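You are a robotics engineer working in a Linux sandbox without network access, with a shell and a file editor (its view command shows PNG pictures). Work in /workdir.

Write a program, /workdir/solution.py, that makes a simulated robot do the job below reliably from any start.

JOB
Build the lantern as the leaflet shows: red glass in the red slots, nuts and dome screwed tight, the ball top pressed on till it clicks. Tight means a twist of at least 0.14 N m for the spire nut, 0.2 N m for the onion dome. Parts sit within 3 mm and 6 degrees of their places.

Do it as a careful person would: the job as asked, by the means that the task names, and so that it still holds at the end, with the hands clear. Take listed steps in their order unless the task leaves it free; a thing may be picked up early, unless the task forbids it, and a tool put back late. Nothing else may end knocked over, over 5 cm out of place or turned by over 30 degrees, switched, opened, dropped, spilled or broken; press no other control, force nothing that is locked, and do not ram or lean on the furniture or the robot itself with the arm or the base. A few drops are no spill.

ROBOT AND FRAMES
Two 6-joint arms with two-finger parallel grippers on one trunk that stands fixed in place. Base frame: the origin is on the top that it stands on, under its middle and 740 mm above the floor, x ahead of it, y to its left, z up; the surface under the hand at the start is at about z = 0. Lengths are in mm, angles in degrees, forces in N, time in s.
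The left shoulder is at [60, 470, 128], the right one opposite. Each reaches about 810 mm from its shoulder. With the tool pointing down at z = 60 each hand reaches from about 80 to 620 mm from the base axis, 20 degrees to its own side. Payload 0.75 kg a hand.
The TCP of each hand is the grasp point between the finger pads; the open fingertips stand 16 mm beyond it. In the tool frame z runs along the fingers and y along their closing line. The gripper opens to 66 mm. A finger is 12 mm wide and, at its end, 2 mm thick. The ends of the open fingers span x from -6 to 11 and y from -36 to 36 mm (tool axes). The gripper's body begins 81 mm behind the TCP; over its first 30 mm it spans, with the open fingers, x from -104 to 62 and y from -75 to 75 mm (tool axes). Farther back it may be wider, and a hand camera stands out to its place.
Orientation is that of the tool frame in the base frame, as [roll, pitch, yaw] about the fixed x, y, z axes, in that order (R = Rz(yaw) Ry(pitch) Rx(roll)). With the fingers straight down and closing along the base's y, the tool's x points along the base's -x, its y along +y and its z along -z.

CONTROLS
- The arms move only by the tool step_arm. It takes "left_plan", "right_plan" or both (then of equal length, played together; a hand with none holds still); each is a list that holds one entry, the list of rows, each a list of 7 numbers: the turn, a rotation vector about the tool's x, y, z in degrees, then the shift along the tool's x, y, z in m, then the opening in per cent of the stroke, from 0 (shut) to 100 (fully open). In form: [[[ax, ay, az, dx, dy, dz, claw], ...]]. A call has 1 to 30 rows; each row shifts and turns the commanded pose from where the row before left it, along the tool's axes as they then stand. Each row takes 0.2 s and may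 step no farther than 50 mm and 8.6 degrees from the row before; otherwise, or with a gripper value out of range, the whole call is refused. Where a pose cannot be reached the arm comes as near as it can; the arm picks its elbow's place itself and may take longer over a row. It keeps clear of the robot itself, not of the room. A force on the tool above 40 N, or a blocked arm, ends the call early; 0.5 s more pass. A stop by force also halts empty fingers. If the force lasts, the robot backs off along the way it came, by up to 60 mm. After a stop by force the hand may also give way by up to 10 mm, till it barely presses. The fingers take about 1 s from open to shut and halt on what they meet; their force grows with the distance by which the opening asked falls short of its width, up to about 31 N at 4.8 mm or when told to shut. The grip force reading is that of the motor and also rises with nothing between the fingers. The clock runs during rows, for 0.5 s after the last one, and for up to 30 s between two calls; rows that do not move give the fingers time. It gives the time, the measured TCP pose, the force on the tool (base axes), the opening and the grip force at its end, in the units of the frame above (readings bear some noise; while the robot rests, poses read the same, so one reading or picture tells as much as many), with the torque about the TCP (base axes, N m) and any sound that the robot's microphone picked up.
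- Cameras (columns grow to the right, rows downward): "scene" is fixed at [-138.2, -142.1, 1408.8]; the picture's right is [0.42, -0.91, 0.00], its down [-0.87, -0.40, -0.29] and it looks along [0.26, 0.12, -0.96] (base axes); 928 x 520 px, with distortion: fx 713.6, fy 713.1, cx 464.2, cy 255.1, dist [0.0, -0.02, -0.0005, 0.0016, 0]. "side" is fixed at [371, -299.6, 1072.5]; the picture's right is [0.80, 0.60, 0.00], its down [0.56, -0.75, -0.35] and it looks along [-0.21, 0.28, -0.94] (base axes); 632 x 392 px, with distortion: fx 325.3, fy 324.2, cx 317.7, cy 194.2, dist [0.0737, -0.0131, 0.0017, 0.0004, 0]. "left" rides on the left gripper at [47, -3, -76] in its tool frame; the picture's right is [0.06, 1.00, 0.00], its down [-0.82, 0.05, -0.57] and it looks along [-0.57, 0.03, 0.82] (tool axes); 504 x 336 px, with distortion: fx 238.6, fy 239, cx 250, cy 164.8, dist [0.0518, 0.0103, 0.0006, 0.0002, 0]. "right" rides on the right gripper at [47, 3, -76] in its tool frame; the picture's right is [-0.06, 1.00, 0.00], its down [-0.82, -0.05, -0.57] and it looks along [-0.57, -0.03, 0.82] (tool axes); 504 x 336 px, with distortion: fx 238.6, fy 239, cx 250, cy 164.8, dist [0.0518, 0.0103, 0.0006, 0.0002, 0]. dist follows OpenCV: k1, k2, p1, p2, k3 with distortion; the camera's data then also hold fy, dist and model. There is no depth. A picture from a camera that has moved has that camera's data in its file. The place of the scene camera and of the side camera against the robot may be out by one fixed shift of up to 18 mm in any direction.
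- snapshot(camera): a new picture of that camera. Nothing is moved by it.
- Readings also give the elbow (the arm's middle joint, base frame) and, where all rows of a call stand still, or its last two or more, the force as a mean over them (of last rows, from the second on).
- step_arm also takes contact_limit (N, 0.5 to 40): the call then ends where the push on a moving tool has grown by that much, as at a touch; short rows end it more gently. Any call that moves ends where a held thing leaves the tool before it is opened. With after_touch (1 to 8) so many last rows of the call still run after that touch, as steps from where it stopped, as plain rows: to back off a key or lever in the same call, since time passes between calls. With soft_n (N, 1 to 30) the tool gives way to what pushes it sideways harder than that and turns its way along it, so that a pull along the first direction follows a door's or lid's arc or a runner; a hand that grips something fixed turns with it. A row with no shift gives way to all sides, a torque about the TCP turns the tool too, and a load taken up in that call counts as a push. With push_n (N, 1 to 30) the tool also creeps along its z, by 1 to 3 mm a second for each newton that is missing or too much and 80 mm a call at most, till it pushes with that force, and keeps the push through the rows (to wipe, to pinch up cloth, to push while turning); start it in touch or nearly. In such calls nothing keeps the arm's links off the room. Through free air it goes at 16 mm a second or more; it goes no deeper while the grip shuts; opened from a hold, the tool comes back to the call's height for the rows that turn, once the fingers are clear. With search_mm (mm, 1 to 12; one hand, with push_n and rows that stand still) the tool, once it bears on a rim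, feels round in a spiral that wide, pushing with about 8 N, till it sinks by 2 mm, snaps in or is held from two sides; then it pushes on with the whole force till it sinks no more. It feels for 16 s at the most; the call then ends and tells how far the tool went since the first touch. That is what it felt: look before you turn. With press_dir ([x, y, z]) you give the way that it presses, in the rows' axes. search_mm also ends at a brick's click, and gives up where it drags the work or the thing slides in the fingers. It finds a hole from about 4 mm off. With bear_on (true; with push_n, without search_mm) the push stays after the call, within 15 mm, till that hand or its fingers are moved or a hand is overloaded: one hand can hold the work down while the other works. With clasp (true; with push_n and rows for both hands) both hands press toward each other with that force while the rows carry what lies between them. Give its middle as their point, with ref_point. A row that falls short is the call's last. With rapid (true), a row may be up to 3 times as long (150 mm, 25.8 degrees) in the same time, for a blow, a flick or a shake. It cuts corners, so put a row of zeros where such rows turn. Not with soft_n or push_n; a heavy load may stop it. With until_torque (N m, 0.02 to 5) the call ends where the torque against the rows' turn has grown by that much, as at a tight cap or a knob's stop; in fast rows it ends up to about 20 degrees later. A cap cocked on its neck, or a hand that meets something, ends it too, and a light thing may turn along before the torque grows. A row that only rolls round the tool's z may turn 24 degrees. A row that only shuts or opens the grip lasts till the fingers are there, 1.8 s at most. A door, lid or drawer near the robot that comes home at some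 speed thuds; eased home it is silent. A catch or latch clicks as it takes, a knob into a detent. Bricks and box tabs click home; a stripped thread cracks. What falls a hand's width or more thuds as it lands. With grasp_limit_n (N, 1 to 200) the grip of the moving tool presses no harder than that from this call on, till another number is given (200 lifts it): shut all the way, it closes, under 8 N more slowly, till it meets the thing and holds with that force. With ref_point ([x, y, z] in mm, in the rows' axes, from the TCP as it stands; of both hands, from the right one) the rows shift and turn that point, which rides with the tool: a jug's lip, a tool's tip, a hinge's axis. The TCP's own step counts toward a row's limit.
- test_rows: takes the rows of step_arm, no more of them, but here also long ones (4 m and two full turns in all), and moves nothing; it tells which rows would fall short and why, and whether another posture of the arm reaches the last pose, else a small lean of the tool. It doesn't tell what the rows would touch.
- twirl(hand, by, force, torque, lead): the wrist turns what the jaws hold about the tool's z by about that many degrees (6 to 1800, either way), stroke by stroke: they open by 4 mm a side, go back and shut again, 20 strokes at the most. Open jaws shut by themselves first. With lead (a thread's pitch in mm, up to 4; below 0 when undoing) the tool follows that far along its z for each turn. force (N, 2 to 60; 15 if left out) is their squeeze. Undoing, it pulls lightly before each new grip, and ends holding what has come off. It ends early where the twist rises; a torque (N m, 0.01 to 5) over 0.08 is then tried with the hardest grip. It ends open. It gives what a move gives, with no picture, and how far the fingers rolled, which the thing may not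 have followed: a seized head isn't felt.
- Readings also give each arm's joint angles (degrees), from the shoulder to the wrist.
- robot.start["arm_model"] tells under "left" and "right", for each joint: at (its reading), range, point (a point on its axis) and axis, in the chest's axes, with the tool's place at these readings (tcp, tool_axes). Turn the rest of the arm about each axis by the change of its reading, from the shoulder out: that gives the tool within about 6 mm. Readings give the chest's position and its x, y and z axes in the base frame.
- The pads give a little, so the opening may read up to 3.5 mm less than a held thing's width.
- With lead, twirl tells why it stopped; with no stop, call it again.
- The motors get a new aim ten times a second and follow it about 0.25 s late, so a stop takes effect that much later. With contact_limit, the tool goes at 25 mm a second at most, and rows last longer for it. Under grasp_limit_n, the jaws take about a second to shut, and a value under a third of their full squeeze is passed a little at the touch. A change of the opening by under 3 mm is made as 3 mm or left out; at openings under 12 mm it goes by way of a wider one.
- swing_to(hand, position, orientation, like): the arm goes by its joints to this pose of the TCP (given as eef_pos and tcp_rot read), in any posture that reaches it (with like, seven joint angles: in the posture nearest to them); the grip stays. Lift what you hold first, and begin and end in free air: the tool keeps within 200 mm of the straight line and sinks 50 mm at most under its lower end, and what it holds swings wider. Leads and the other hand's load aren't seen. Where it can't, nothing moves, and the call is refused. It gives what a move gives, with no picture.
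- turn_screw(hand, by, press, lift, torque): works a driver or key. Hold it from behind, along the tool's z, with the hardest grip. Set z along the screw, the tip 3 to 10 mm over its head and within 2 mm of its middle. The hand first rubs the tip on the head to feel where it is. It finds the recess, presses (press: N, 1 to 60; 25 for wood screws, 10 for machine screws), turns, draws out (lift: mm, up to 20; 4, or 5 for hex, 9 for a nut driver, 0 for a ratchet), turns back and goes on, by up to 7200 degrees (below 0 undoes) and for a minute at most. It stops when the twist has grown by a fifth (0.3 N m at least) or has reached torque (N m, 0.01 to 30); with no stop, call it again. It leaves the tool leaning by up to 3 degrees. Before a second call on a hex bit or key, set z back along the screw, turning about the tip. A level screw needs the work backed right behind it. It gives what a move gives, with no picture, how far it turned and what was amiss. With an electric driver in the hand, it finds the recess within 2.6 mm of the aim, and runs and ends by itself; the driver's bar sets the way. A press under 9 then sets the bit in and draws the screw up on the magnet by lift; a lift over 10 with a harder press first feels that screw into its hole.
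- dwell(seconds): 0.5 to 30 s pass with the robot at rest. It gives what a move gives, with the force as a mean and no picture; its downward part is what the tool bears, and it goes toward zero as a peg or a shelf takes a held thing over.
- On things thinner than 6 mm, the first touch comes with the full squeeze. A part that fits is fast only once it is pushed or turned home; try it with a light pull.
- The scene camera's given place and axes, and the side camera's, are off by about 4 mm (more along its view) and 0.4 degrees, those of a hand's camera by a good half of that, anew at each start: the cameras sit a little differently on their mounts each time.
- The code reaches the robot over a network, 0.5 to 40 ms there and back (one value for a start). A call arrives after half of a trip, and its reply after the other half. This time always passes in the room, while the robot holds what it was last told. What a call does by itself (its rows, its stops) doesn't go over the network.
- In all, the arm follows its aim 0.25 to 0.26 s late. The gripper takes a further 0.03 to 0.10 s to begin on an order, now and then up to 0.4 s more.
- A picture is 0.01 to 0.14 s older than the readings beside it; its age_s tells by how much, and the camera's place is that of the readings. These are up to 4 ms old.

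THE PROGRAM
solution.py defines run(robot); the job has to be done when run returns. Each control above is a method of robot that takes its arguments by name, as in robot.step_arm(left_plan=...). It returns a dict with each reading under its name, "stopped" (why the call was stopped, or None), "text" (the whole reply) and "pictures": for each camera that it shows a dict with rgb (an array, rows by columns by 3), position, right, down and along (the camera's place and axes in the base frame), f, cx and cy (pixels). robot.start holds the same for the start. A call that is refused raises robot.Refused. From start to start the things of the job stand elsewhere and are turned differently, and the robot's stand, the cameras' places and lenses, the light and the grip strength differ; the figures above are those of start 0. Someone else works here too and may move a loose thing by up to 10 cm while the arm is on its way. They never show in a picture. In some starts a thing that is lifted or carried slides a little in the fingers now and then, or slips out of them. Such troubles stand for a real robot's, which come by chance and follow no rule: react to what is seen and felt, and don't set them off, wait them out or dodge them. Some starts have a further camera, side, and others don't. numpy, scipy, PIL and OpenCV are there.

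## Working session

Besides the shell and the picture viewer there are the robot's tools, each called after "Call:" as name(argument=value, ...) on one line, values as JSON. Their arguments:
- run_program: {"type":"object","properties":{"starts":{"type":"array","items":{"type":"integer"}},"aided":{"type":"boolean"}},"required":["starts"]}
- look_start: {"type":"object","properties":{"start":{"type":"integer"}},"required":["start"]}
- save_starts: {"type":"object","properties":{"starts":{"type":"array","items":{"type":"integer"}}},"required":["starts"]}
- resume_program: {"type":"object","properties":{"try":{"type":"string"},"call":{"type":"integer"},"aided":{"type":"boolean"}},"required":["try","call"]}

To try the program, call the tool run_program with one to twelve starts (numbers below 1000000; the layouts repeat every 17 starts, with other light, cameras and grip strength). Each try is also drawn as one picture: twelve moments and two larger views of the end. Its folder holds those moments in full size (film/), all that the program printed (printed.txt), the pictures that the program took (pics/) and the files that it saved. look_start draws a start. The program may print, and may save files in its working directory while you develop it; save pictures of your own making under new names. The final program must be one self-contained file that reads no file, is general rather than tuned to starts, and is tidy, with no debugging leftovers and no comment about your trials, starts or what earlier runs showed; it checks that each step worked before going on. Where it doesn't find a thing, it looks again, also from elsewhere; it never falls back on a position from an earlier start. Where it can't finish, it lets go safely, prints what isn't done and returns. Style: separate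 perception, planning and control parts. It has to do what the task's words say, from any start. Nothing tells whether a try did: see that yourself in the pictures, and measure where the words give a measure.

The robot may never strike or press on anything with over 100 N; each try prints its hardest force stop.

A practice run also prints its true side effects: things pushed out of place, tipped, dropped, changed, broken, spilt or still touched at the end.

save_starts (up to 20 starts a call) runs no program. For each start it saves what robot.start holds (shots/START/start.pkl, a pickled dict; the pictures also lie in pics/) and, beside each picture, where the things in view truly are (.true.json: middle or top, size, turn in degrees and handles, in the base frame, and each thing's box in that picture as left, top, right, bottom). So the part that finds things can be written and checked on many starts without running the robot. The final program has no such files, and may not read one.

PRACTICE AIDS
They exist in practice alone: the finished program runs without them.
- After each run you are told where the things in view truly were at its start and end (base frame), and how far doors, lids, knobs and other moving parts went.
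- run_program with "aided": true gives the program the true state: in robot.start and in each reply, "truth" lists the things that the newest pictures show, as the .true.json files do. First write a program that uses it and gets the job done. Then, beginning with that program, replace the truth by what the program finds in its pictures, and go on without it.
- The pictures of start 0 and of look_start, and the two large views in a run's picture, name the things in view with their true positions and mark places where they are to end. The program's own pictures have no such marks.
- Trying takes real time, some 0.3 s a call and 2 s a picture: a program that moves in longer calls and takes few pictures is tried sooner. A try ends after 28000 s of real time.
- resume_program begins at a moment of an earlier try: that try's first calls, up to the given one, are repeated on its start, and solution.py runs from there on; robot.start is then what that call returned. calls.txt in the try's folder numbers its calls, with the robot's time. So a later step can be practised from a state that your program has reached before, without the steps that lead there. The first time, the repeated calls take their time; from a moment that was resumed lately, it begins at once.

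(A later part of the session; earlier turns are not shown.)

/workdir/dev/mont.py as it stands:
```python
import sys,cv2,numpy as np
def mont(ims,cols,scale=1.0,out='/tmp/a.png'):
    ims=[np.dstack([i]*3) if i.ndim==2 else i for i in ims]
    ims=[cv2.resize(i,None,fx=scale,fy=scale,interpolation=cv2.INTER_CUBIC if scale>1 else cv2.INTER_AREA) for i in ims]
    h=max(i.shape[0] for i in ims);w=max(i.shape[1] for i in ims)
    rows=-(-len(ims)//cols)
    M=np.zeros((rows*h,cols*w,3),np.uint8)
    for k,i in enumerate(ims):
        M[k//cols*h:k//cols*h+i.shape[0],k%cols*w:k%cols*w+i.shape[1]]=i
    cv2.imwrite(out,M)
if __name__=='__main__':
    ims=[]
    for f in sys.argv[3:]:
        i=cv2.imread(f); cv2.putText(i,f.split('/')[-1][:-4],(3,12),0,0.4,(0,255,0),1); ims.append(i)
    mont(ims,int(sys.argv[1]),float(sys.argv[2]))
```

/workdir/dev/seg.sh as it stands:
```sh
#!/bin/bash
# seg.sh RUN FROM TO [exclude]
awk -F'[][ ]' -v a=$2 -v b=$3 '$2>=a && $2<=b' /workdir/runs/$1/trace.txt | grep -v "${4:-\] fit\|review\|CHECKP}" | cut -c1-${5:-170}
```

```bash
cd /workdir; dev/seg.sh 037_start68 640 830 | cut -c1-200 | tail -70; cat runs/037_start68/printed.txt | tail -20; ls runs/037_start68 | head -30
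```

```text
[640 874s] settle 4 [ 1.09  0.52  0.69 -0.05 -0.18  0.06] [-0.22  0.4  -0.43  0.02  0.1  -0.  ]
[641 875s] settle 0.50 [-0.04  0.4  -0.   -0.06 -0.18  0.05] [-0.98  0.04 -0.78  0.04  0.16 -0.04]
[642 876s] gripped panel 1.60 33.20 [-0.2, 1.9, 7.8]
[643 877s] lifted 1.30 [284.87 447.83  45.43]
[644 877s] rack after lift 0.77 0.74 464
[646 884s] settle 8 [ 2.24  0.06  0.62 -0.26 -0.42 -0.17] [0. 0. 0. 0. 0. 0.]
[647 885s] settle 4 [ 0.51  0.22  0.62  0.08 -0.22 -0.08] [-1.57 -0.04 -0.31  0.08  0.13  0.1 ]
[648 885s] held 1.30 [ 0.46  0.36  0.05  0.09 -0.12  0.11]
[649 886s] settle 2 [-0.63  0.19  0.08  0.17 -0.23 -0.05] [-1.57 -0.04 -0.31  0.08  0.13  0.1 ]
[650 887s] settle 22.00 [-1.13  2.9  -0.49  0.46  0.05  0.07] [-1.57 -0.04 -0.31  0.08  0.13  0.1 ]
[651 887s] held 1.60 [ 0.48  0.63  0.63  0.23 -0.02 -0.05]
[652 888s] settle 18.50 [ 0.69  0.49  0.71 -0.02 -0.24 -0.13] [-1.57 -0.04 -0.31  0.08  0.13  0.1 ]
[653 889s] settle 15.50 [ 0.75  0.18  0.91 -0.12 -0.29  0.46] [-2.05 -0.39 -0.66  0.08  0.2   0.18]
[654 889s] settle 13.00 [ 0.55  0.48  0.8   0.01 -0.1   0.15] [-2.58 -0.51 -1.12  0.12  0.28 -0.1 ]
[655 890s] settle 12.60 [ 0.26  0.62 -0.9   0.1  -0.05  0.05] [-2.96 -0.84 -1.52  0.12  0.31 -0.19]
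[656 891s] settle 12.20 [ 0.18  0.75 -2.4   0.18  0.01 -0.06] [-3.15 -1.27 -1.07  0.09  0.33 -0.22]
[657 892s] settle 11.80 [ 0.1   0.89 -2.5   0.27  0.06 -0.16] [-3.27 -1.8   0.13  0.03  0.33 -0.19]
[658 892s] settle 11.40 [ 0.68  0.15 -0.81  0.19  0.01 -0.15] [-3.34 -2.43  1.38 -0.05  0.31 -0.09]
[659 893s] sink 4.00 reached 6.20 [ 0.88 -0.34  2.2  -0.08 -0.15  0.03] [4.1, -2.0, 7.1]
[660 894s] sink 0.00 reached 2.70 [ 0.94 -0.56  2.7  -0.17 -0.2   0.12] [2.6, 2.2, 4.9]
[661 895s] sink -2.00 reached 1.50 [ 0.58  0.12  3.5   0.01 -0.09  0.12] [4.0, -0.5, 5.8]
[662 895s] across [-0.77  0.3   1.45]
[666 899s] placed panel [-1.2  -0.28 -0.46  0.17 -0.23  0.1 ]
[666 899s] DONE 14 panel [288.83  61.02  62.95] 
[666 899s] move nut right 12.54 tilt 82.00 grip 8 19 5 direct False [ 97.47 -44.99   9.5 ]
[669 918s] PRINT Trouble: the nut is not where it was.
[669 918s] TROUBLE the nut is not where it was [ 294.59 -436.15    8.94] ['take', 'observe_loose'] 
[676 930s] patches [(0.97, (296.0), (-486.0))]
[680 936s] identify [ 295.76 -485.96   10.  ] [('ball', (1.21), 0), ('nut', (1.18), 0), ('ball', (1.07), 1)]
[686 950s] identify [ 295.76 -485.96   10.  ] [('ball', (1.21), 0), ('nut', (1.16), 0), ('ball', (1.05), 1)]
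[720 997s] patches [(0.96, (297.0), (-487.0))]
[724 1010s] identify [ 297.02 -486.84   10.  ] [('ball', (1.31), 0), ('nut', (1.22), 0), ('ball', (1.14), 1)]
[730 1021s] identify [ 297.02 -486.84   10.  ] [('ball', (1.25), 0), ('nut', (1.17), 0), ('ball', (1.07), 1)]
[736 1032s] patches [(0.98, (295.0), (-486.0))]
[740 1043s] identify [ 294.59 -485.97   10.  ] [('ball', (1.16), 0), ('nut', (1.13), 0), ('ball', (1.04), 1)]
[746 1056s] identify [ 294.59 -485.97   10.  ] [('ball', (1.2), 0), ('nut', (1.15), 0), ('ball', (1.1), 1)]
[752 1068s] patches [(0.97, (295.0), (-487.0))]
[756 1078s] identify [ 295.23 -486.59   10.  ] [('ball', (1.11), 0), ('nut', (1.04), 0), ('ball', (1.03), 1)]
[762 1091s] identify [ 295.23 -486.59   10.  ] [('ball', (1.16), 0), ('nut', (1.12), 0), ('ball', (1.09), 1)]
[796 1137s] patches [(0.97, (296.0), (-487.0))]
[800 1147s] identify [ 296.08 -487.26   10.  ] [('nut', (1.18), 0), ('ball', (1.14), 0), ('ball', (1.05), 1)]
[806 1161s] identify [ 296.08 -487.26   10.  ] [('ball', (1.17), 0), ('nut', (1.14), 0), ('ball', (1.05), 1)]
[812 1172s] patches [(0.99, (295.0), (-486.0))]
[816 1183s] identify [ 294.52 -485.79   10.  ] [('ball', (1.15), 0), ('nut', (1.14), 0), ('ball', (0.98), 1)]
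[822 1196s] identify [ 294.52 -485.79   10.  ] [('ball', (1.2), 0), ('nut', (1.16), 0), ('ball', (1.08), 1)]
[828 1209s] patches [(0.98, (295.0), (-487.0))]
troubles 2 | [883 1306s] PRINT Not fitted: roof, dome, ball, nut, nut, nut | [883 1306s] real 1654.15 cpu 209.86 MB 233
calls.txt
f0005_base.jpg
f0007_base.jpg
f0007_column_rack.jpg
f0009_base.jpg
f0009_column_rack.jpg
f0009_panel_rack.jpg
f0011_panel_rack.jpg
f0013_panel_rack.jpg
f0017_base.jpg
f0019_column_rack.jpg
f0019_panel_rack.jpg
f0036_roof.jpg
f0038_base.jpg
f0040_base.jpg
f0042_base.jpg
f0044_base.jpg
f0044_roof.jpg
f0046_base.jpg
f0048_base.jpg
f0050_base.jpg
f0052_base.jpg
f0052_roof.jpg
f0055_base.jpg
f0057_base.jpg
f0059_base.jpg
f0061_base.jpg
f0063_base.jpg
f0063_roof.jpg
f0065_base.jpg
```

```bash
cd /workdir; ls runs/037_start68/pics | grep -E "^0?(6[789]|88|87)" | head -40; ls runs/037_start68 | grep -v "^f0" ; cat src/b_parts.py
```

```text
067_left.json
067_left.png
088_left.json
088_left.png
676_left.json
676_left.png
680_left.json
680_left.png
683_left.json
683_left.png
686_left.json
686_left.png
691_left.json
691_left.png
695_left.json
695_left.png
698_left.json
698_left.png
871_right.json
871_right.png
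873_right.json
873_right.png
875_right.json
875_right.png
877_right.json
877_right.png
879_right.json
879_right.png
881_right.json
881_right.png
883_right.json
883_right.png
885_right.json
885_right.png
887_right.json
887_right.png
calls.txt
film
film.png
log.pkl
pics
printed.txt
solution.py
state_done1.pkl
state_done10.pkl
state_done11.pkl
state_done12.pkl
state_done13.pkl
state_done14.pkl
state_done2.pkl
state_done3.pkl
state_done4.pkl
state_done5.pkl
state_done6.pkl
state_done7.pkl
state_done8.pkl
state_done9.pkl
state_end.pkl
state_found.pkl
state_trouble168.pkl
state_trouble669.pkl
trace.txt
views.pkl

# ======================================================================================
# The kit and the gripper
# ======================================================================================

PLATE_TOP, SLOT_TOP, COLUMN_TOP, ROOF_TOP = 16.0, 26.0, 112.0, 116.0
LONG_ROD, SHORT_ROD = 125.6, 91.4
DRUM_TOP, DOME_SEAT, NECK_TOP = 20.4, 23.0, 29.4
SHOULDER, SPIKE_TOP = 47.8, 55.6
ROD_CIRCLE = 62.25
SLOT_CIRCLE = ROD_CIRCLE * np.cos(30 * RAD)
RACK_TOP, RACK_PITCH, PEG = 12.0, 50.0, 20.0
FULL_OPENING, FINGERTIP, PAD_MIDDLE = 66.0, 16.0, 3.0
OVER_SHORT_PARTS, OVER_LONG_PARTS = 62.0, 115.0


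class Grip:
    """A way to take a part.

    height: where the pads cross its axis. width: its width there. beyond: how far the fingertips go past that point.
    yaws: the turns about its axis at which it can be taken. play: how much wider the fingers open for it.
    centred: whether it has to lie on the tool's axis, to be screwed, rather than in the middle of the pads.
    aside: how far beside its axis a flat part is taken.
    """

    def __init__(self, height, width, beyond, yaws=range(0, 360, 15), play=22.0, centred=False, aside=0.0):
        self.height, self.width, self.beyond, self.yaws, self.centred, self.aside = height, width, beyond, yaws, centred, aside
        self.opening, self.release = min(width + play, FULL_OPENING), min(width + 12, FULL_OPENING)

    def pose(self, yaw=0.0, tilt=0.0):
        """The tool in the frame of the part; it tilts about the fingers' closing line."""
        middle = 0 if self.centred and tilt == 0 else PAD_MIDDLE
        return (planar(0, 0, yaw, self.height) @ pose((self.aside, 0, 0)) @ turn(1, 180 - tilt)
                @ pose((-middle, 0, self.beyond - FINGERTIP)))


class Kind:
    """A kind of thing.

    period: the turn about its axis after which it looks the same; 0 for a round thing.
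    lying: the height of its middle when it lies on its side. tipped: the angle of its axis from upright then.
    spare_grips: grips at its top for where the usual one has no room.
    low_grips: for a long part, the grips that leave its top free for the other hand.
    """

    def __init__(self, name, solids, period=0, grip=None, lying=None, tipped=90.0, spare_grips=(), low_grips=()):
        self.name, self.shape, self.period, self.grip = name, Shape(solids), period, grip
        self.lying, self.tipped = lying, tipped
        self.spare_grips, self.low_grips, self.is_long = spare_grips, low_grips, bool(low_grips)


def end_for_end(kind):
    return pose(2 * kind.shape.centre) @ turn(0, 180)


def rod_place(k, z=0.0):
    """The place of a rod on the base; the even ones are long."""
    return turn(2, 60 * k) @ pose((ROD_CIRCLE, 0, z))


def slot_place(k):
    return turn(2, 60 * k + 30) @ planar(SLOT_CIRCLE, 0, 90, PLATE_TOP)


def rack_place(k, yaw=0.0):
    return planar(RACK_PITCH * (k - 2.5), 0, yaw, RACK_TOP)


def slot_walls(T, gap):
    return [box((-20, 20), (side * gap, side * 4), (0, SLOT_TOP - PLATE_TOP), 0.6).moved(T) for side in (-1, 1)]


def base_solids():
    solids = [hexagon(85.6, (0, 8.5)), hexagon(80, (8.5, PLATE_TOP)),
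              Lathe([(0, 16), (4.3, 16), (4.3, 21), (0, 21)], weight=0.2)]
    for k in range(6):
        top = SHORT_ROD if k % 2 else LONG_ROD
        solids.append(Lathe([(0, 16), (2.65, 16), (2.65, top - 0.7), (2, top), (0, top)]).moved(rod_place(k)))
        solids += slot_walls(slot_place(k), 2.4)
    return solids


def column_solid():
    half = [(3.1, 10), (3.1, 1.5), (4.4, 0), (8, 0), (8, 7.5), (6.2, 11.5), (6.2, 37.5), (8, 45)]
    return Lathe(half + [(r, COLUMN_TOP - PLATE_TOP - z) for r, z in half[::-1]])


def roof_solids():
    holes = [Lathe([(3.51, 3.99), (3.51, 4), (3.5, 4), (3.5, 0)]).moved(rod_place(k)) for k in (0, 2, 4)]
    return [hexagon(80.2, (0, 4)), Lathe([(0, 4), (27.8, 4), (27.8, DRUM_TOP), (0, DRUM_TOP)]),
            Lathe([(25.3, DRUM_TOP), (25.3, NECK_TOP), (0, NECK_TOP)], weight=0),
            Lathe([(23.11, NECK_TOP - 0.01), (23.11, NECK_TOP), (23.1, NECK_TOP), (23.1, 0)])] + holes


BASE = Kind("base", base_solids(), 120)
LEAFLET = Kind("leaflet", [Block([(x, y, z) for x, z in ((-85, 0), (85, 0), (70, 270)) for y in (-210, 210)]),
                           box((-85, 110), (-212, 212), (0, 4))], 360)
COLUMN_RACK = Kind("column rack", [box((-150, 150), (-24.8, 24.8), (0, RACK_TOP))]
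                   + [Lathe([(0, 0), (2.4, 0), (2.4, PEG), (0, PEG)], weight=0).moved(rack_place(k)) for k in range(6)], 180)
PANEL_RACK = Kind("panel rack", [box((-150, 150), (-35, 35), (0, RACK_TOP))]
                  + [wall for k in range(6) for wall in slot_walls(rack_place(k, 60), 2.9)], 180)
SOCKET = Kind("socket", [Lathe([(0, 0), (18, 0), (18, 2.8), (15.4, 7.6), (15.4, 27.5), (12.4, 27.5), (12.4, 12)])],
              grip=Grip(23, 30.6, 6), lying=16.8, tipped=96)
CANDLE = Kind("candle", [Lathe([(0, 0), (10.9, 0), (10.9, 46), (4.3, 50), (0, 50)])], grip=Grip(38, 22, 7), lying=10.9)
COLUMN = Kind("column", [column_solid()], grip=Grip(91, 16, 7), lying=8, spare_grips=[Grip(91, 16, 7, play=10)],
              low_grips=[Grip(height, 12.6, 6, play=play) for play in (20, 10) for height in (30, 19)])
PANEL = Kind("panel", [Block([(side * x, y, z) for side in (-1, 1) for y in (-1.2, 1.2)
                              for x, z in ((20.3, 0), (22.3, 2), (22.3, 92), (20.3, 94))])], 180, Grip(83, 2.4, 9, (0, 180)), 1.2,
             spare_grips=[Grip(83, 2.4, 9, (0, 180), 14, aside=aside) for aside in (0, -11, 11, -17, 17)],
             low_grips=[Grip(40, 2.4, -8, (0, 180))] + [Grip(height, 44.6, 5, (90, 270), play)
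                                                        for play in (18, 8) for height in (44, 28, 12)])
ROOF = Kind("roof", roof_solids(), 120, Grip(13, 56.4, 7))
NUT = Kind("nut", [Lathe([(0, 0), (9.5, 0), (9.5, 12), (4.3, 15.6), (5.8, 17.6), (6.55, 20.4), (5.7, 23.3), (0.5, 27),
                          (0, 27)])], grip=Grip(8, 19, 5, centred=True), lying=9.5)
DOME = Kind("dome", [Lathe([(0, 0), (29.3, 0), (29.3, 8.6), (29.9, 14), (28.7, 20.1), (25.1, 27), (17.3, 34), (10.1, 40.8),
                            (7, SHOULDER), (2.1, SHOULDER), (2.1, SPIKE_TOP), (0, SPIKE_TOP)])],
            grip=Grip(12, 59, 8, centred=True))
BALL = Kind("ball", [Lathe([(0, 0), (6.8, 0)] + [(10 * np.cos(a * RAD), 12 + 10 * np.sin(a * RAD))
                                                 for a in range(-45, 91, 15)])], grip=Grip(12, 20, 7), lying=9.7, tipped=73)


BLADE = np.array([(x, y, FINGERTIP) for x in (-2, 8) for y in (0, 2)] + [(x, y, -50) for x in (-23, 20) for y in (3, 36)])


def finger_solids(side):
    """One finger with the gripper shut, in the tool frame."""
    return [Block(BLADE * (1, side, 1)), box((-23, 32), (2 * side, 30 * side), (-81, -52), 0)]


FINGERS = {side: Shape(finger_solids(side)) for side in (-1, 1)}
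HAND_BODY = Shape([box((-25, 35), (-75, 75), (-111, -81)), box((30, 63), (-22, 22), (-111, -70)),
                   box((-109, -25), (-23, 23), (-130, -94)), box((-40, 45), (-38, 38), (-220, -104))])
POLE = Shape([Lathe([(0, 0), (56, 0), (56, 50), (45, 70), (45, 600), (0, 600)])])
ARM_FOOT = Shape([Lathe([(0, 0), (108, 0), (108, 22), (70, 24), (70, 170), (0, 170)])])
```

```bash
cd /workdir; export OMP_NUM_THREADS=1 OPENBLAS_NUM_THREADS=1; cat dev/t31.py | head -60; ls runs/037_start68/pics | grep right | tail -80 | tr '\n' ' '; python3 dev/mont.py 3 1.0 runs/037_start68/pics/{873,875,877,879,881,883}_right.png
```

```text
import sys; sys.path.insert(0,'/workdir/dev')
exec(open('/workdir/dev/lib.py').read()); exec(open('/workdir/src/z_job.py').read())
def plot(W,name):
    im=np.full((820,1200,3),255,np.uint8)
    px=lambda p:(int(600-p[1]),int(780-p[0]))
    for t in W.present():
        for p in carry(W.pose(t),t.kind.shape.cloud): cv2.circle(im,px(p),1,(0,0,255) if t.kind is NUT else (120,120,120),-1)
        if t.kind is NUT: cv2.line(im,px(W.pose(t)[:3,3]),px(carry(W.pose(t),(0,0,45))),(255,0,0),1)
    for sh,T in W.fixtures:
        for p in carry(T,sh.cloud): cv2.circle(im,px(p),1,(0,0,0),-1)
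    cv2.putText(im,name,(10,30),0,1,(0,0,0),2)
    return im
if __name__=='__main__':
  ims=[]
  for s in (17,24,26):
    J=load_job(None,f'/workdir/runs/020_start{s}/state_end.pkl'); W=J.world
    for n in J.parts(NUT): T=W.pose(n); print(s,n.fitted,T[:3,3],T[:3,2])
    ims.append(plot(W,str(s)))
  mont(ims,2,0.65)
838_right.json 838_right.png 840_right.json 840_right.png 842_right.json 842_right.png 844_right.json 844_right.png 846_right.json 846_right.png 848_right.json 848_right.png 850_right.json 850_right.png 852_right.json 852_right.png 854_right.json 854_right.png 856_right.json 856_right.png 859_right.json 859_right.png 861_right.json 861_right.png 863_right.json 863_right.png 865_right.json 865_right.png 867_right.json 867_right.png 869_right.json 869_right.png 871_right.json 871_right.png 873_right.json 873_right.png 875_right.json 875_right.png 877_right.json 877_right.png 879_right.json 879_right.png 881_right.json 881_right.png 883_right.json 883_right.png 885_right.json 885_right.png 887_right.json 887_right.png 890_right.json 890_right.png 892_right.json 892_right.png 912_right.json 912_right.png 914_right.json 914_right.png 916_right.json 916_right.png 918_right.json 918_right.png 920_right.json 920_right.png 922_right.json 922_right.png 924_right.json 924_right.png 926_right.json 926_right.png 928_right.json 928_right.png 930_right.json 930_right.png 932_right.json 932_right.png 935_right.json 935_right.png 937_right.json 937_right.png 
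```

View /tmp/a.png

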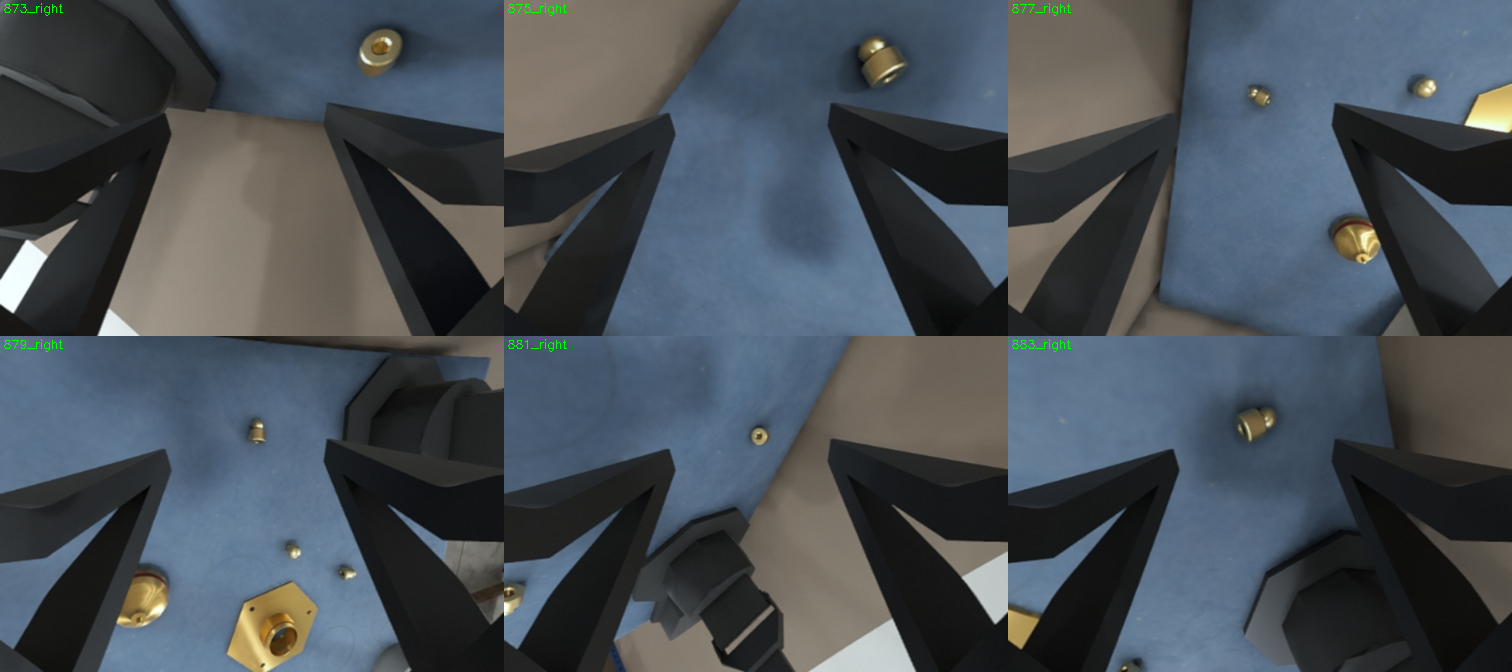

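```bash
cd /workdir; grep -n "lying\|tipped\|resting_poses" src/*.py | grep -v "^src/b_parts" | cut -c1-200; cat src/i_handling.py
```

```text
src/e_search.py:13:def resting_poses(kind):
src/e_search.py:18:    if kind.lying:
src/e_search.py:19:        lying = pose((0, 0, kind.lying)) @ turn(1, kind.tipped) @ turn(2, 90 * (kind is PANEL)) @ pose(-kind.shape.centre)
src/e_search.py:20:        poses.append((lying, np.arange(0, 360, 15)))
src/e_search.py:78:        for rest, yaws in resting_poses(kind):
src/e_search.py:211:    if carry(T, list(spans))[:, 2].max() > kind.lying + 5:
src/e_search.py:214:    return planar(x, y, heading(T[:, 2])) @ resting_poses(kind)[1][0]
src/f_planner.py:352:def lying_at(world, kind, spot):
src/f_planner.py:355:    return [Place(None, spot.rest @ turn(2, heading(toward) + angle) @ resting_poses(kind)[1][0]) for angle in (75, -75)]
src/f_planner.py:376:        routes += [[place, station, goal] for station in stations for place in lying_at(world, part.kind, station)]
src/f_planner.py:405:        for place in lying_at(world, part.kind, spot):
src/f_planner.py:450:        T = planar(*middle[:2], across, middle[2] + part.kind.lying + FINGERTIP) @ pointing(0, 0, 0) @ pose((-PAD_MIDDLE, 0, 0))

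# ======================================================================================
# Skills: handling
# ======================================================================================

class Missing(Failure):
    """A thing is not where it was believed to be."""

    def __init__(self, thing, where):
        super().__init__(f"the {thing.kind.name} is not {where}")
        self.thing = thing


class Handler:
    """Takes parts and fits them, checking each stage."""

    def __init__(self, lookout):
        self.lookout, self.world = lookout, lookout.world
        self.watcher, self.watched_from, self.stuck = None, [], []

    def arm_of(self, hand):
        return next(arm for arm in self.lookout.arms if arm.hand is hand)

    def observe_host(self, view, host, without=()):
        """Measures the rack or the lantern that a part stands on or is to go on; tells how well it matches."""
        root = root_of(host)
        if root is None:
            return 0.0
        moves = [level_spread(self.world.pose(root), shift, yaw, 0, 0) for shift, yaw in ((0.15, 0.08), (3, 3))]
        tops = [t for t in self.world.present(without) if t.kind in (ROOF, DOME) and root in lineage(t)]
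        for top in tops:
            self.world.loosen(top, (0.1, 0.1, 0, 0, 0, 0.05))
        match = max(self.lookout.observe(view, thing, *moves, mover=root) for thing in [root, *tops])
        if root.kind is BASE and match < 0.35 and any(self.world.shows(view, t) for t in [root, *tops]):
            raise Missing(root, "where it was")
        return match

    def observe_loose(self, view, part):
        """Measures a part that is about to be taken; tells how well its host matches."""
        match, T = self.observe_host(view, part.parent), self.world.pose(part)
        spreads = [level_spread(T, 0.7, 0.1 if isinstance(part.parent, Thing) else 1.0, 0.1, 0.3)]
        if not isinstance(part.parent, Thing):
            spreads.append(level_spread(T, 5, 5, 3, 3) if part.parent else level_spread(T, 5, 12, 0.1, 0.3))
        if not self.lookout.observe(view, part, *spreads):
            raise Missing(part, "where it was")
        return match

    @staticmethod
    def grip_spread(part, sigmas):
        """The covariance of a held part that may shift and turn about the grip, with sigmas in the tool's axes.

        The pads leave a flat part less freedom than a round one, and the roof can turn between them.
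        """
        freedom = {PANEL: (1, 1, 1, 0.3, 0.6, 1), ROOF: (1, 1, 1, 1, 1, 6)}.get(part.kind, 1)
        about = adjoint(pose((0, 0, part.grip.height), part.rest[:3, :3].T))
        return about @ np.diag(np.square(np.multiply(sigmas, freedom))) @ about.T

    def attach(self, part, hand):
        """Notes a part as held: the fingers have centred it and lined it up."""
        T = self.world.relative(part, hand)
        grip_point, z, y = carry(T, (0, 0, part.grip.height)), unit(T[:3, 2] * (1, 0, 1)), np.array([0, 1.0, 0])
        lined_up = pose(grip_point * (1, 0, 1), np.array([np.cross(y, z), y, z]).T)
        yaw = heading(T[:3, 0] @ lined_up[:3, :3])
        T = lined_up @ planar(0, 0, yaw - wrap(yaw, 90) * (part.kind is PANEL), -part.grip.height)
        self.world.put(part, hand, T, np.zeros(6))
        self.world.loosen(part, self.grip_spread(part, (0.7, 0.3, 0.7, 0.5, 1.0, 0.3)))

    @staticmethod
    def holds(arm, grip):
        return arm.opening == 0 and max(grip.width - 4, 0.3) < arm.hand.width < grip.width + min(3, 0.25 * grip.width)

    def check_width(self, arm, part):
        if not self.holds(arm, part.grip):
            raise Missing(part, f"in the {arm.side} hand")

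    def take(self, arm, part, move):
        """Takes a part from where it rests, or from the other hand."""
        way = part.place.way(self.world) if part.place else [-35 * DOWN]
        pad = carry(inverse(move.hold), (0, 0, move.grip.height))
        arm.sounds = ""
        arm.hand.failed_grasps.append(self.world.pose(part) @ move.hold)
        arm.travel(lifted(self.world.pose(part) @ move.hold, HOVER), move.grip.opening)
        self.observe_loose(arm.view(), part)
        arm.settle(self.world.pose(part) @ move.hold, pad, (18, 8))
        host_match = self.observe_loose(arm.view(), part)
        if not arm.settle(self.world.pose(part) @ move.hold, pad, (4, 0.5), (1.0, 1.2, 2.0)):
            raise Failure(f"the {arm.side} hand doesn't get down to the {part.kind.name}")
        for depth in (1, 2, 3) if carry(self.world.pose(part), (0, 0, move.grip.height))[2] < 4 else ():
            if arm.support < 10:
                arm.lower(lifted(self.world.pose(part) @ move.hold, -depth), pad)
        arm.grip(0)
        trace("gripped", part.kind.name, arm.hand.width, arm.reply[arm.side + "_grip_force"], arm.reply[arm.side + "_force"])
        if not self.holds(arm, move.grip):
            raise Missing(part, f"between the {arm.side} fingers")
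        arm.hand.failed_grasps.pop()
        giver, source, old_grip, part.grip = part.parent, part.place, part.grip, move.grip
        self.attach(part, arm.hand)
        if isinstance(giver, Hand):
            self.withdraw(self.arm_of(giver), old_grip)
            self.lookout.use(arm)
        else:
            arm.shift(way)
        trace("lifted", arm.hand.width, self.world.pose(part)[:3, 3])
        self.check_width(arm, part)
        if isinstance(giver, Thing) and giver.kind in (COLUMN_RACK, PANEL_RACK):
            self.check_rack_stays(arm, part, source, host_match)

    def check_rack_stays(self, arm, part, source, match):
        """Puts a part back if its rack, which matched this well, has come up with it."""
        view, rack = arm.view(), source.host
        fit = self.world.fit(view, rack, level_spread(self.world.pose(rack), 2, 1.5, 0, 0))
        trace("rack after lift", match, fit and fit.match, fit and fit.count)
        if fit and fit.count > 80 and fit.match < 0.6 * match and self.stuck.count(part) < 3:
            self.stuck.append(part)
            arm.shift([(source.pose(self.world) - self.world.pose(part))[:3, 3]], 30)
            self.world.put(part, rack, source.rest, seat_play(part.kind))
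            part.place = source
            raise Failure(f"the {rack.kind.name} has come up with the {part.kind.name}")

    def drag(self, arm, part, move):
        """Drags a fallen part along under the fingertips, and looks where it has got to."""
        arm.travel(lifted(self.world.pose(part) @ move.hold, HOVER), move.opening)
        self.observe_loose(arm.view(), part)
        arm.settle(self.world.pose(part) @ move.hold, np.array([0, 0, FINGERTIP]), (18, 8, 4, 1.5))
        arm.push(4, move.shift)
        arm.rise(HOVER)
        self.world.put(part, None, move.seat, np.zeros(6))
        self.lookout.find([self.world.lose(part)])

    def offer(self, arm, part, move):
        """Holds a part upright in the air, for the other hand to take."""
        arm.travel(move.seat @ move.hold)
        self.check_width(arm, part)
        self.lookout.observe(arm.view(), part, *self.slides(part))
        trace("offered", self.world.pose(part)[:3, 3], self.world.pose(part)[:3, 2], arm.hand.q)
        part.place = move.place

    @staticmethod
    def withdraw(arm, grip):
        arm.release(grip)
        arm.shift([-HOVER * arm.tool[:3, 2]])

    def slides(self, part):
        """The covariances of a small and of a big slide of a held part."""
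        return [self.grip_spread(part, (0.4, 0.05, 0.7, 0.1, 1.2, 0.08)), self.grip_spread(part, (2.5, 0.1, 4, 0.3, 6, 0.4))]

    def check_held(self, arm, part, host):
        """Measures how a part sits in the fingers, and the host that it is to go on."""
        self.check_width(arm, part)
        slides = self.slides(part)[:2 if host else 1]
        if self.watcher:
            view, afresh = self.watcher.view(), self.grip_spread(part, (0.4, 0.4, 0.4, 0.8, 0.8, 0))
            self.observe_host(view, host)
            if self.lookout.observe(view, part, *[slide + afresh for slide in slides]):
                slides = []
        view = arm.view()
        self.observe_host(view, host)
        self.lookout.observe(view, part, *slides)
        trace("held", arm.hand.width, self.world.x[part.index])

    def watch(self, arm, place):
        """Has the other arm watch a part's entry, from a new side and across the way that the part can swing."""
        point, swing = carry(place.pose(self.world), (0, 0, place.entry + 8)), unit(np.cross(arm.tool[:3, 1], DOWN))
        unlike = [point + swing - DOWN, point - swing - DOWN, *self.watched_from]
        self.watcher = self.lookout.post_watcher(arm, point, place.entry + 25, unlike)
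        if self.watcher:
            self.watched_from.append(self.world.pose(self.watcher.hand.camera)[:3, 3])
        trace("watcher", self.watcher and self.watched_from[-1] - point, swing)

    def tool_for(self, arm, part, move, shift=(0, 0, 0)):
        """The tool pose that puts a held part on its seat, and the part's foot in the tool frame."""
        held = self.world.relative(part, arm.hand)
        return pose(shift) @ self.world.pose(move.place.host) @ move.seat @ inverse(held), held[:3, 3]

    def height_over(self, part, move):
        return (self.world.pose(part) - self.world.pose(move.place.host) @ move.seat)[2, 3]

    def align(self, arm, part, move, shift=(0, 0, 0)):
        """Holds a part just over the height where it starts to enter its place."""
        entry = move.place.entry
        arm.settle(*self.tool_for(arm, part, move, shift), [entry + 12])
        self.check_held(arm, part, move.place.host)
        arm.settle(*self.tool_for(arm, part, move, shift), (entry + 8.5, entry + 5.5, entry + 3),
                   (0.6, 2.5, 0.4 if part.kind is ROOF else 1.5))

    def sink(self, arm, part, move, height, shift=(0, 0, 0), speed=20.0):
        """Commands a held part down to a height over its seat and tells which it has reached."""
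        T, foot = self.tool_for(arm, part, move, shift)
        arm.lower(lifted(T, height), foot, speed)
        self.check_width(arm, part)
        trace("sink", height, "reached", self.height_over(part, move), arm.error(lifted(T, height), foot), arm.reply[arm.side + "_force"])
        return self.height_over(part, move)

    def bring(self, arm, part, move):
        """Carries a held part to its place and stops over it."""
        way, space = move.place.way(self.world), Space(self.world, arm.hand, arm.hand.width)
        hovers = [self.tool_for(arm, part, move, way[-1] + depth * DOWN)[0] for depth in (0, 6, 12)]
        arm.travel(next((T for T in hovers if space.joints(T) is not None), hovers[0]), still=0)
        if len(way) > 1:
            arm.settle(*self.tool_for(arm, part, move, way[1]), (8, 4))
            self.check_held(arm, part, move.place.host)
            arm.settle(*self.tool_for(arm, part, move, way[1]), [2])

    def enter(self, arm, part, move, shift):
        """Lowers a held part onto its place; tells whether it went in rather than coming down on a rim."""
        entry, stop = move.place.entry, move.place.stop
        self.align(arm, part, move, shift)
        inside = max(entry - 4, 0.55 * entry + 0.45 * stop)
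        height = self.sink(arm, part, move, entry - 6, shift)
        if inside < height < (entry - 1.5 if part.kind.is_long else np.inf):
            height = self.sink(arm, part, move, entry - 10, shift)
        return height < inside

    def slide_home(self, arm, part, move):
        """Lowers a guided part to its stop, rocking it where it binds; tells whether it got there.

        Parts that fit loosely settle the last bit by their weight.
        """
        stop, loose = move.place.stop, part.kind in (SOCKET, CANDLE, COLUMN, PANEL)
        slack = 0.4 * min(move.place.entry, 40) if loose else 1.5
        heights = np.arange(move.place.entry - 26, 4, -18)
        for radius in (1.5, 3.0):
            heights = heights[heights < self.height_over(part, move)]
            T, _ = self.tool_for(arm, part, move)
            if not len(heights) or arm.settle(T, np.zeros(3), heights):
                self.sink(arm, part, move, stop - (2 if part.kind.is_long else 4))
            if self.height_over(part, move) < stop + slack:
                return True
            middle = arm.command
            arm.play([pose(polar(radius, 60 * k)) @ middle for k in range(7)] + [middle])
            trace("rocked", radius, self.height_over(part, move))
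        self.check_held(arm, part, move.place.host)
        return self.height_over(part, move) < stop + slack + 1

    def insert(self, arm, part, move):
        """Puts a held part into its place and keeps hold of it; where it doesn't go in, it is lifted and aimed anew."""
        place, self.watcher, self.watched_from = move.place, None, []
        self.bring(arm, part, move)
        if place.host is None:
            self.align(arm, part, move)
            self.sink(arm, part, move, -2)
            return
        foot_unseen = abs(self.world.relative(part, arm.hand)[0, 3]) > 36
        for k, radius in enumerate((0, 0, 1.2, 1.2, 0, 1.8, 1.8, 2.4, 2.4)):
            if k % 3 == 1 or (k == 0 and foot_unseen):
                self.watch(arm, place)
            across = (-1) ** k * place.pose(self.world)[:3, 1] if part.kind is PANEL else polar(1, 137.5 * k)
            if self.enter(arm, part, move, radius * across) and self.slide_home(arm, part, move):
                if part.kind is PANEL:
                    self.observe_host(arm.view(), place.host)
                    trace("across", (inverse(place.pose(self.world)) @ self.world.pose(part))[:3, 3])
                if not is_astray(self.world, part, place):
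                    return
            arm.rise(place.entry + 14 - self.height_over(part, move))
        raise Failure(f"the {part.kind.name} doesn't go into its place")

    def note_placed(self, part, move):
        place, rest = move.place, move.place.rest
        if is_upright(rest):
            rest = planar(*rest[:2, 3], heading(move.seat[:, 0]), rest[2, 3] + place.stop)
        self.world.put(part, place.host, rest, seat_play(part.kind) if place.host else level_spread(rest, 2.5, 8))
        part.place = place

    def let_go(self, arm, part):
        arm.release(part.grip)
        arm.rise(HOVER)

    def set_down(self, arm, part):
        """Rests a held part on a free spot of the table and lets go of it."""
        T = plan_set_down(self.world, part, arm.hand)
        arm.travel(lifted(T, HOVER))
        arm.settle(T, np.zeros(3), (18, 8, 3, 0))
        self.world.put(part, None, self.world.pose(part), (2, 2, 2, 2, 2, 2))
        self.let_go(arm, part)

    def check_placed(self, arm, part):
        """Looks at a part that has been let go; at a panel from aside, where it shows whether its foot is in the slot."""
        if part.place.aside.any():
            arm.shift([3.5 * self.world.pose(part.parent)[:3, :3] @ part.place.aside])
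        view = arm.view()
        self.observe_host(view, part.parent, [part])
        match = self.lookout.observe(view, part, np.zeros((6, 6)), *strays(part))
        if not match or (part.kind is PANEL and (match < 0.5 or is_astray(self.world, part, part.place))):
            raise Missing(part, "where it was put")
        if part.kind is BALL:
            self.lookout.find([self.world.lose(part)])
        trace("placed", part.kind.name, self.world.x[part.index])
```

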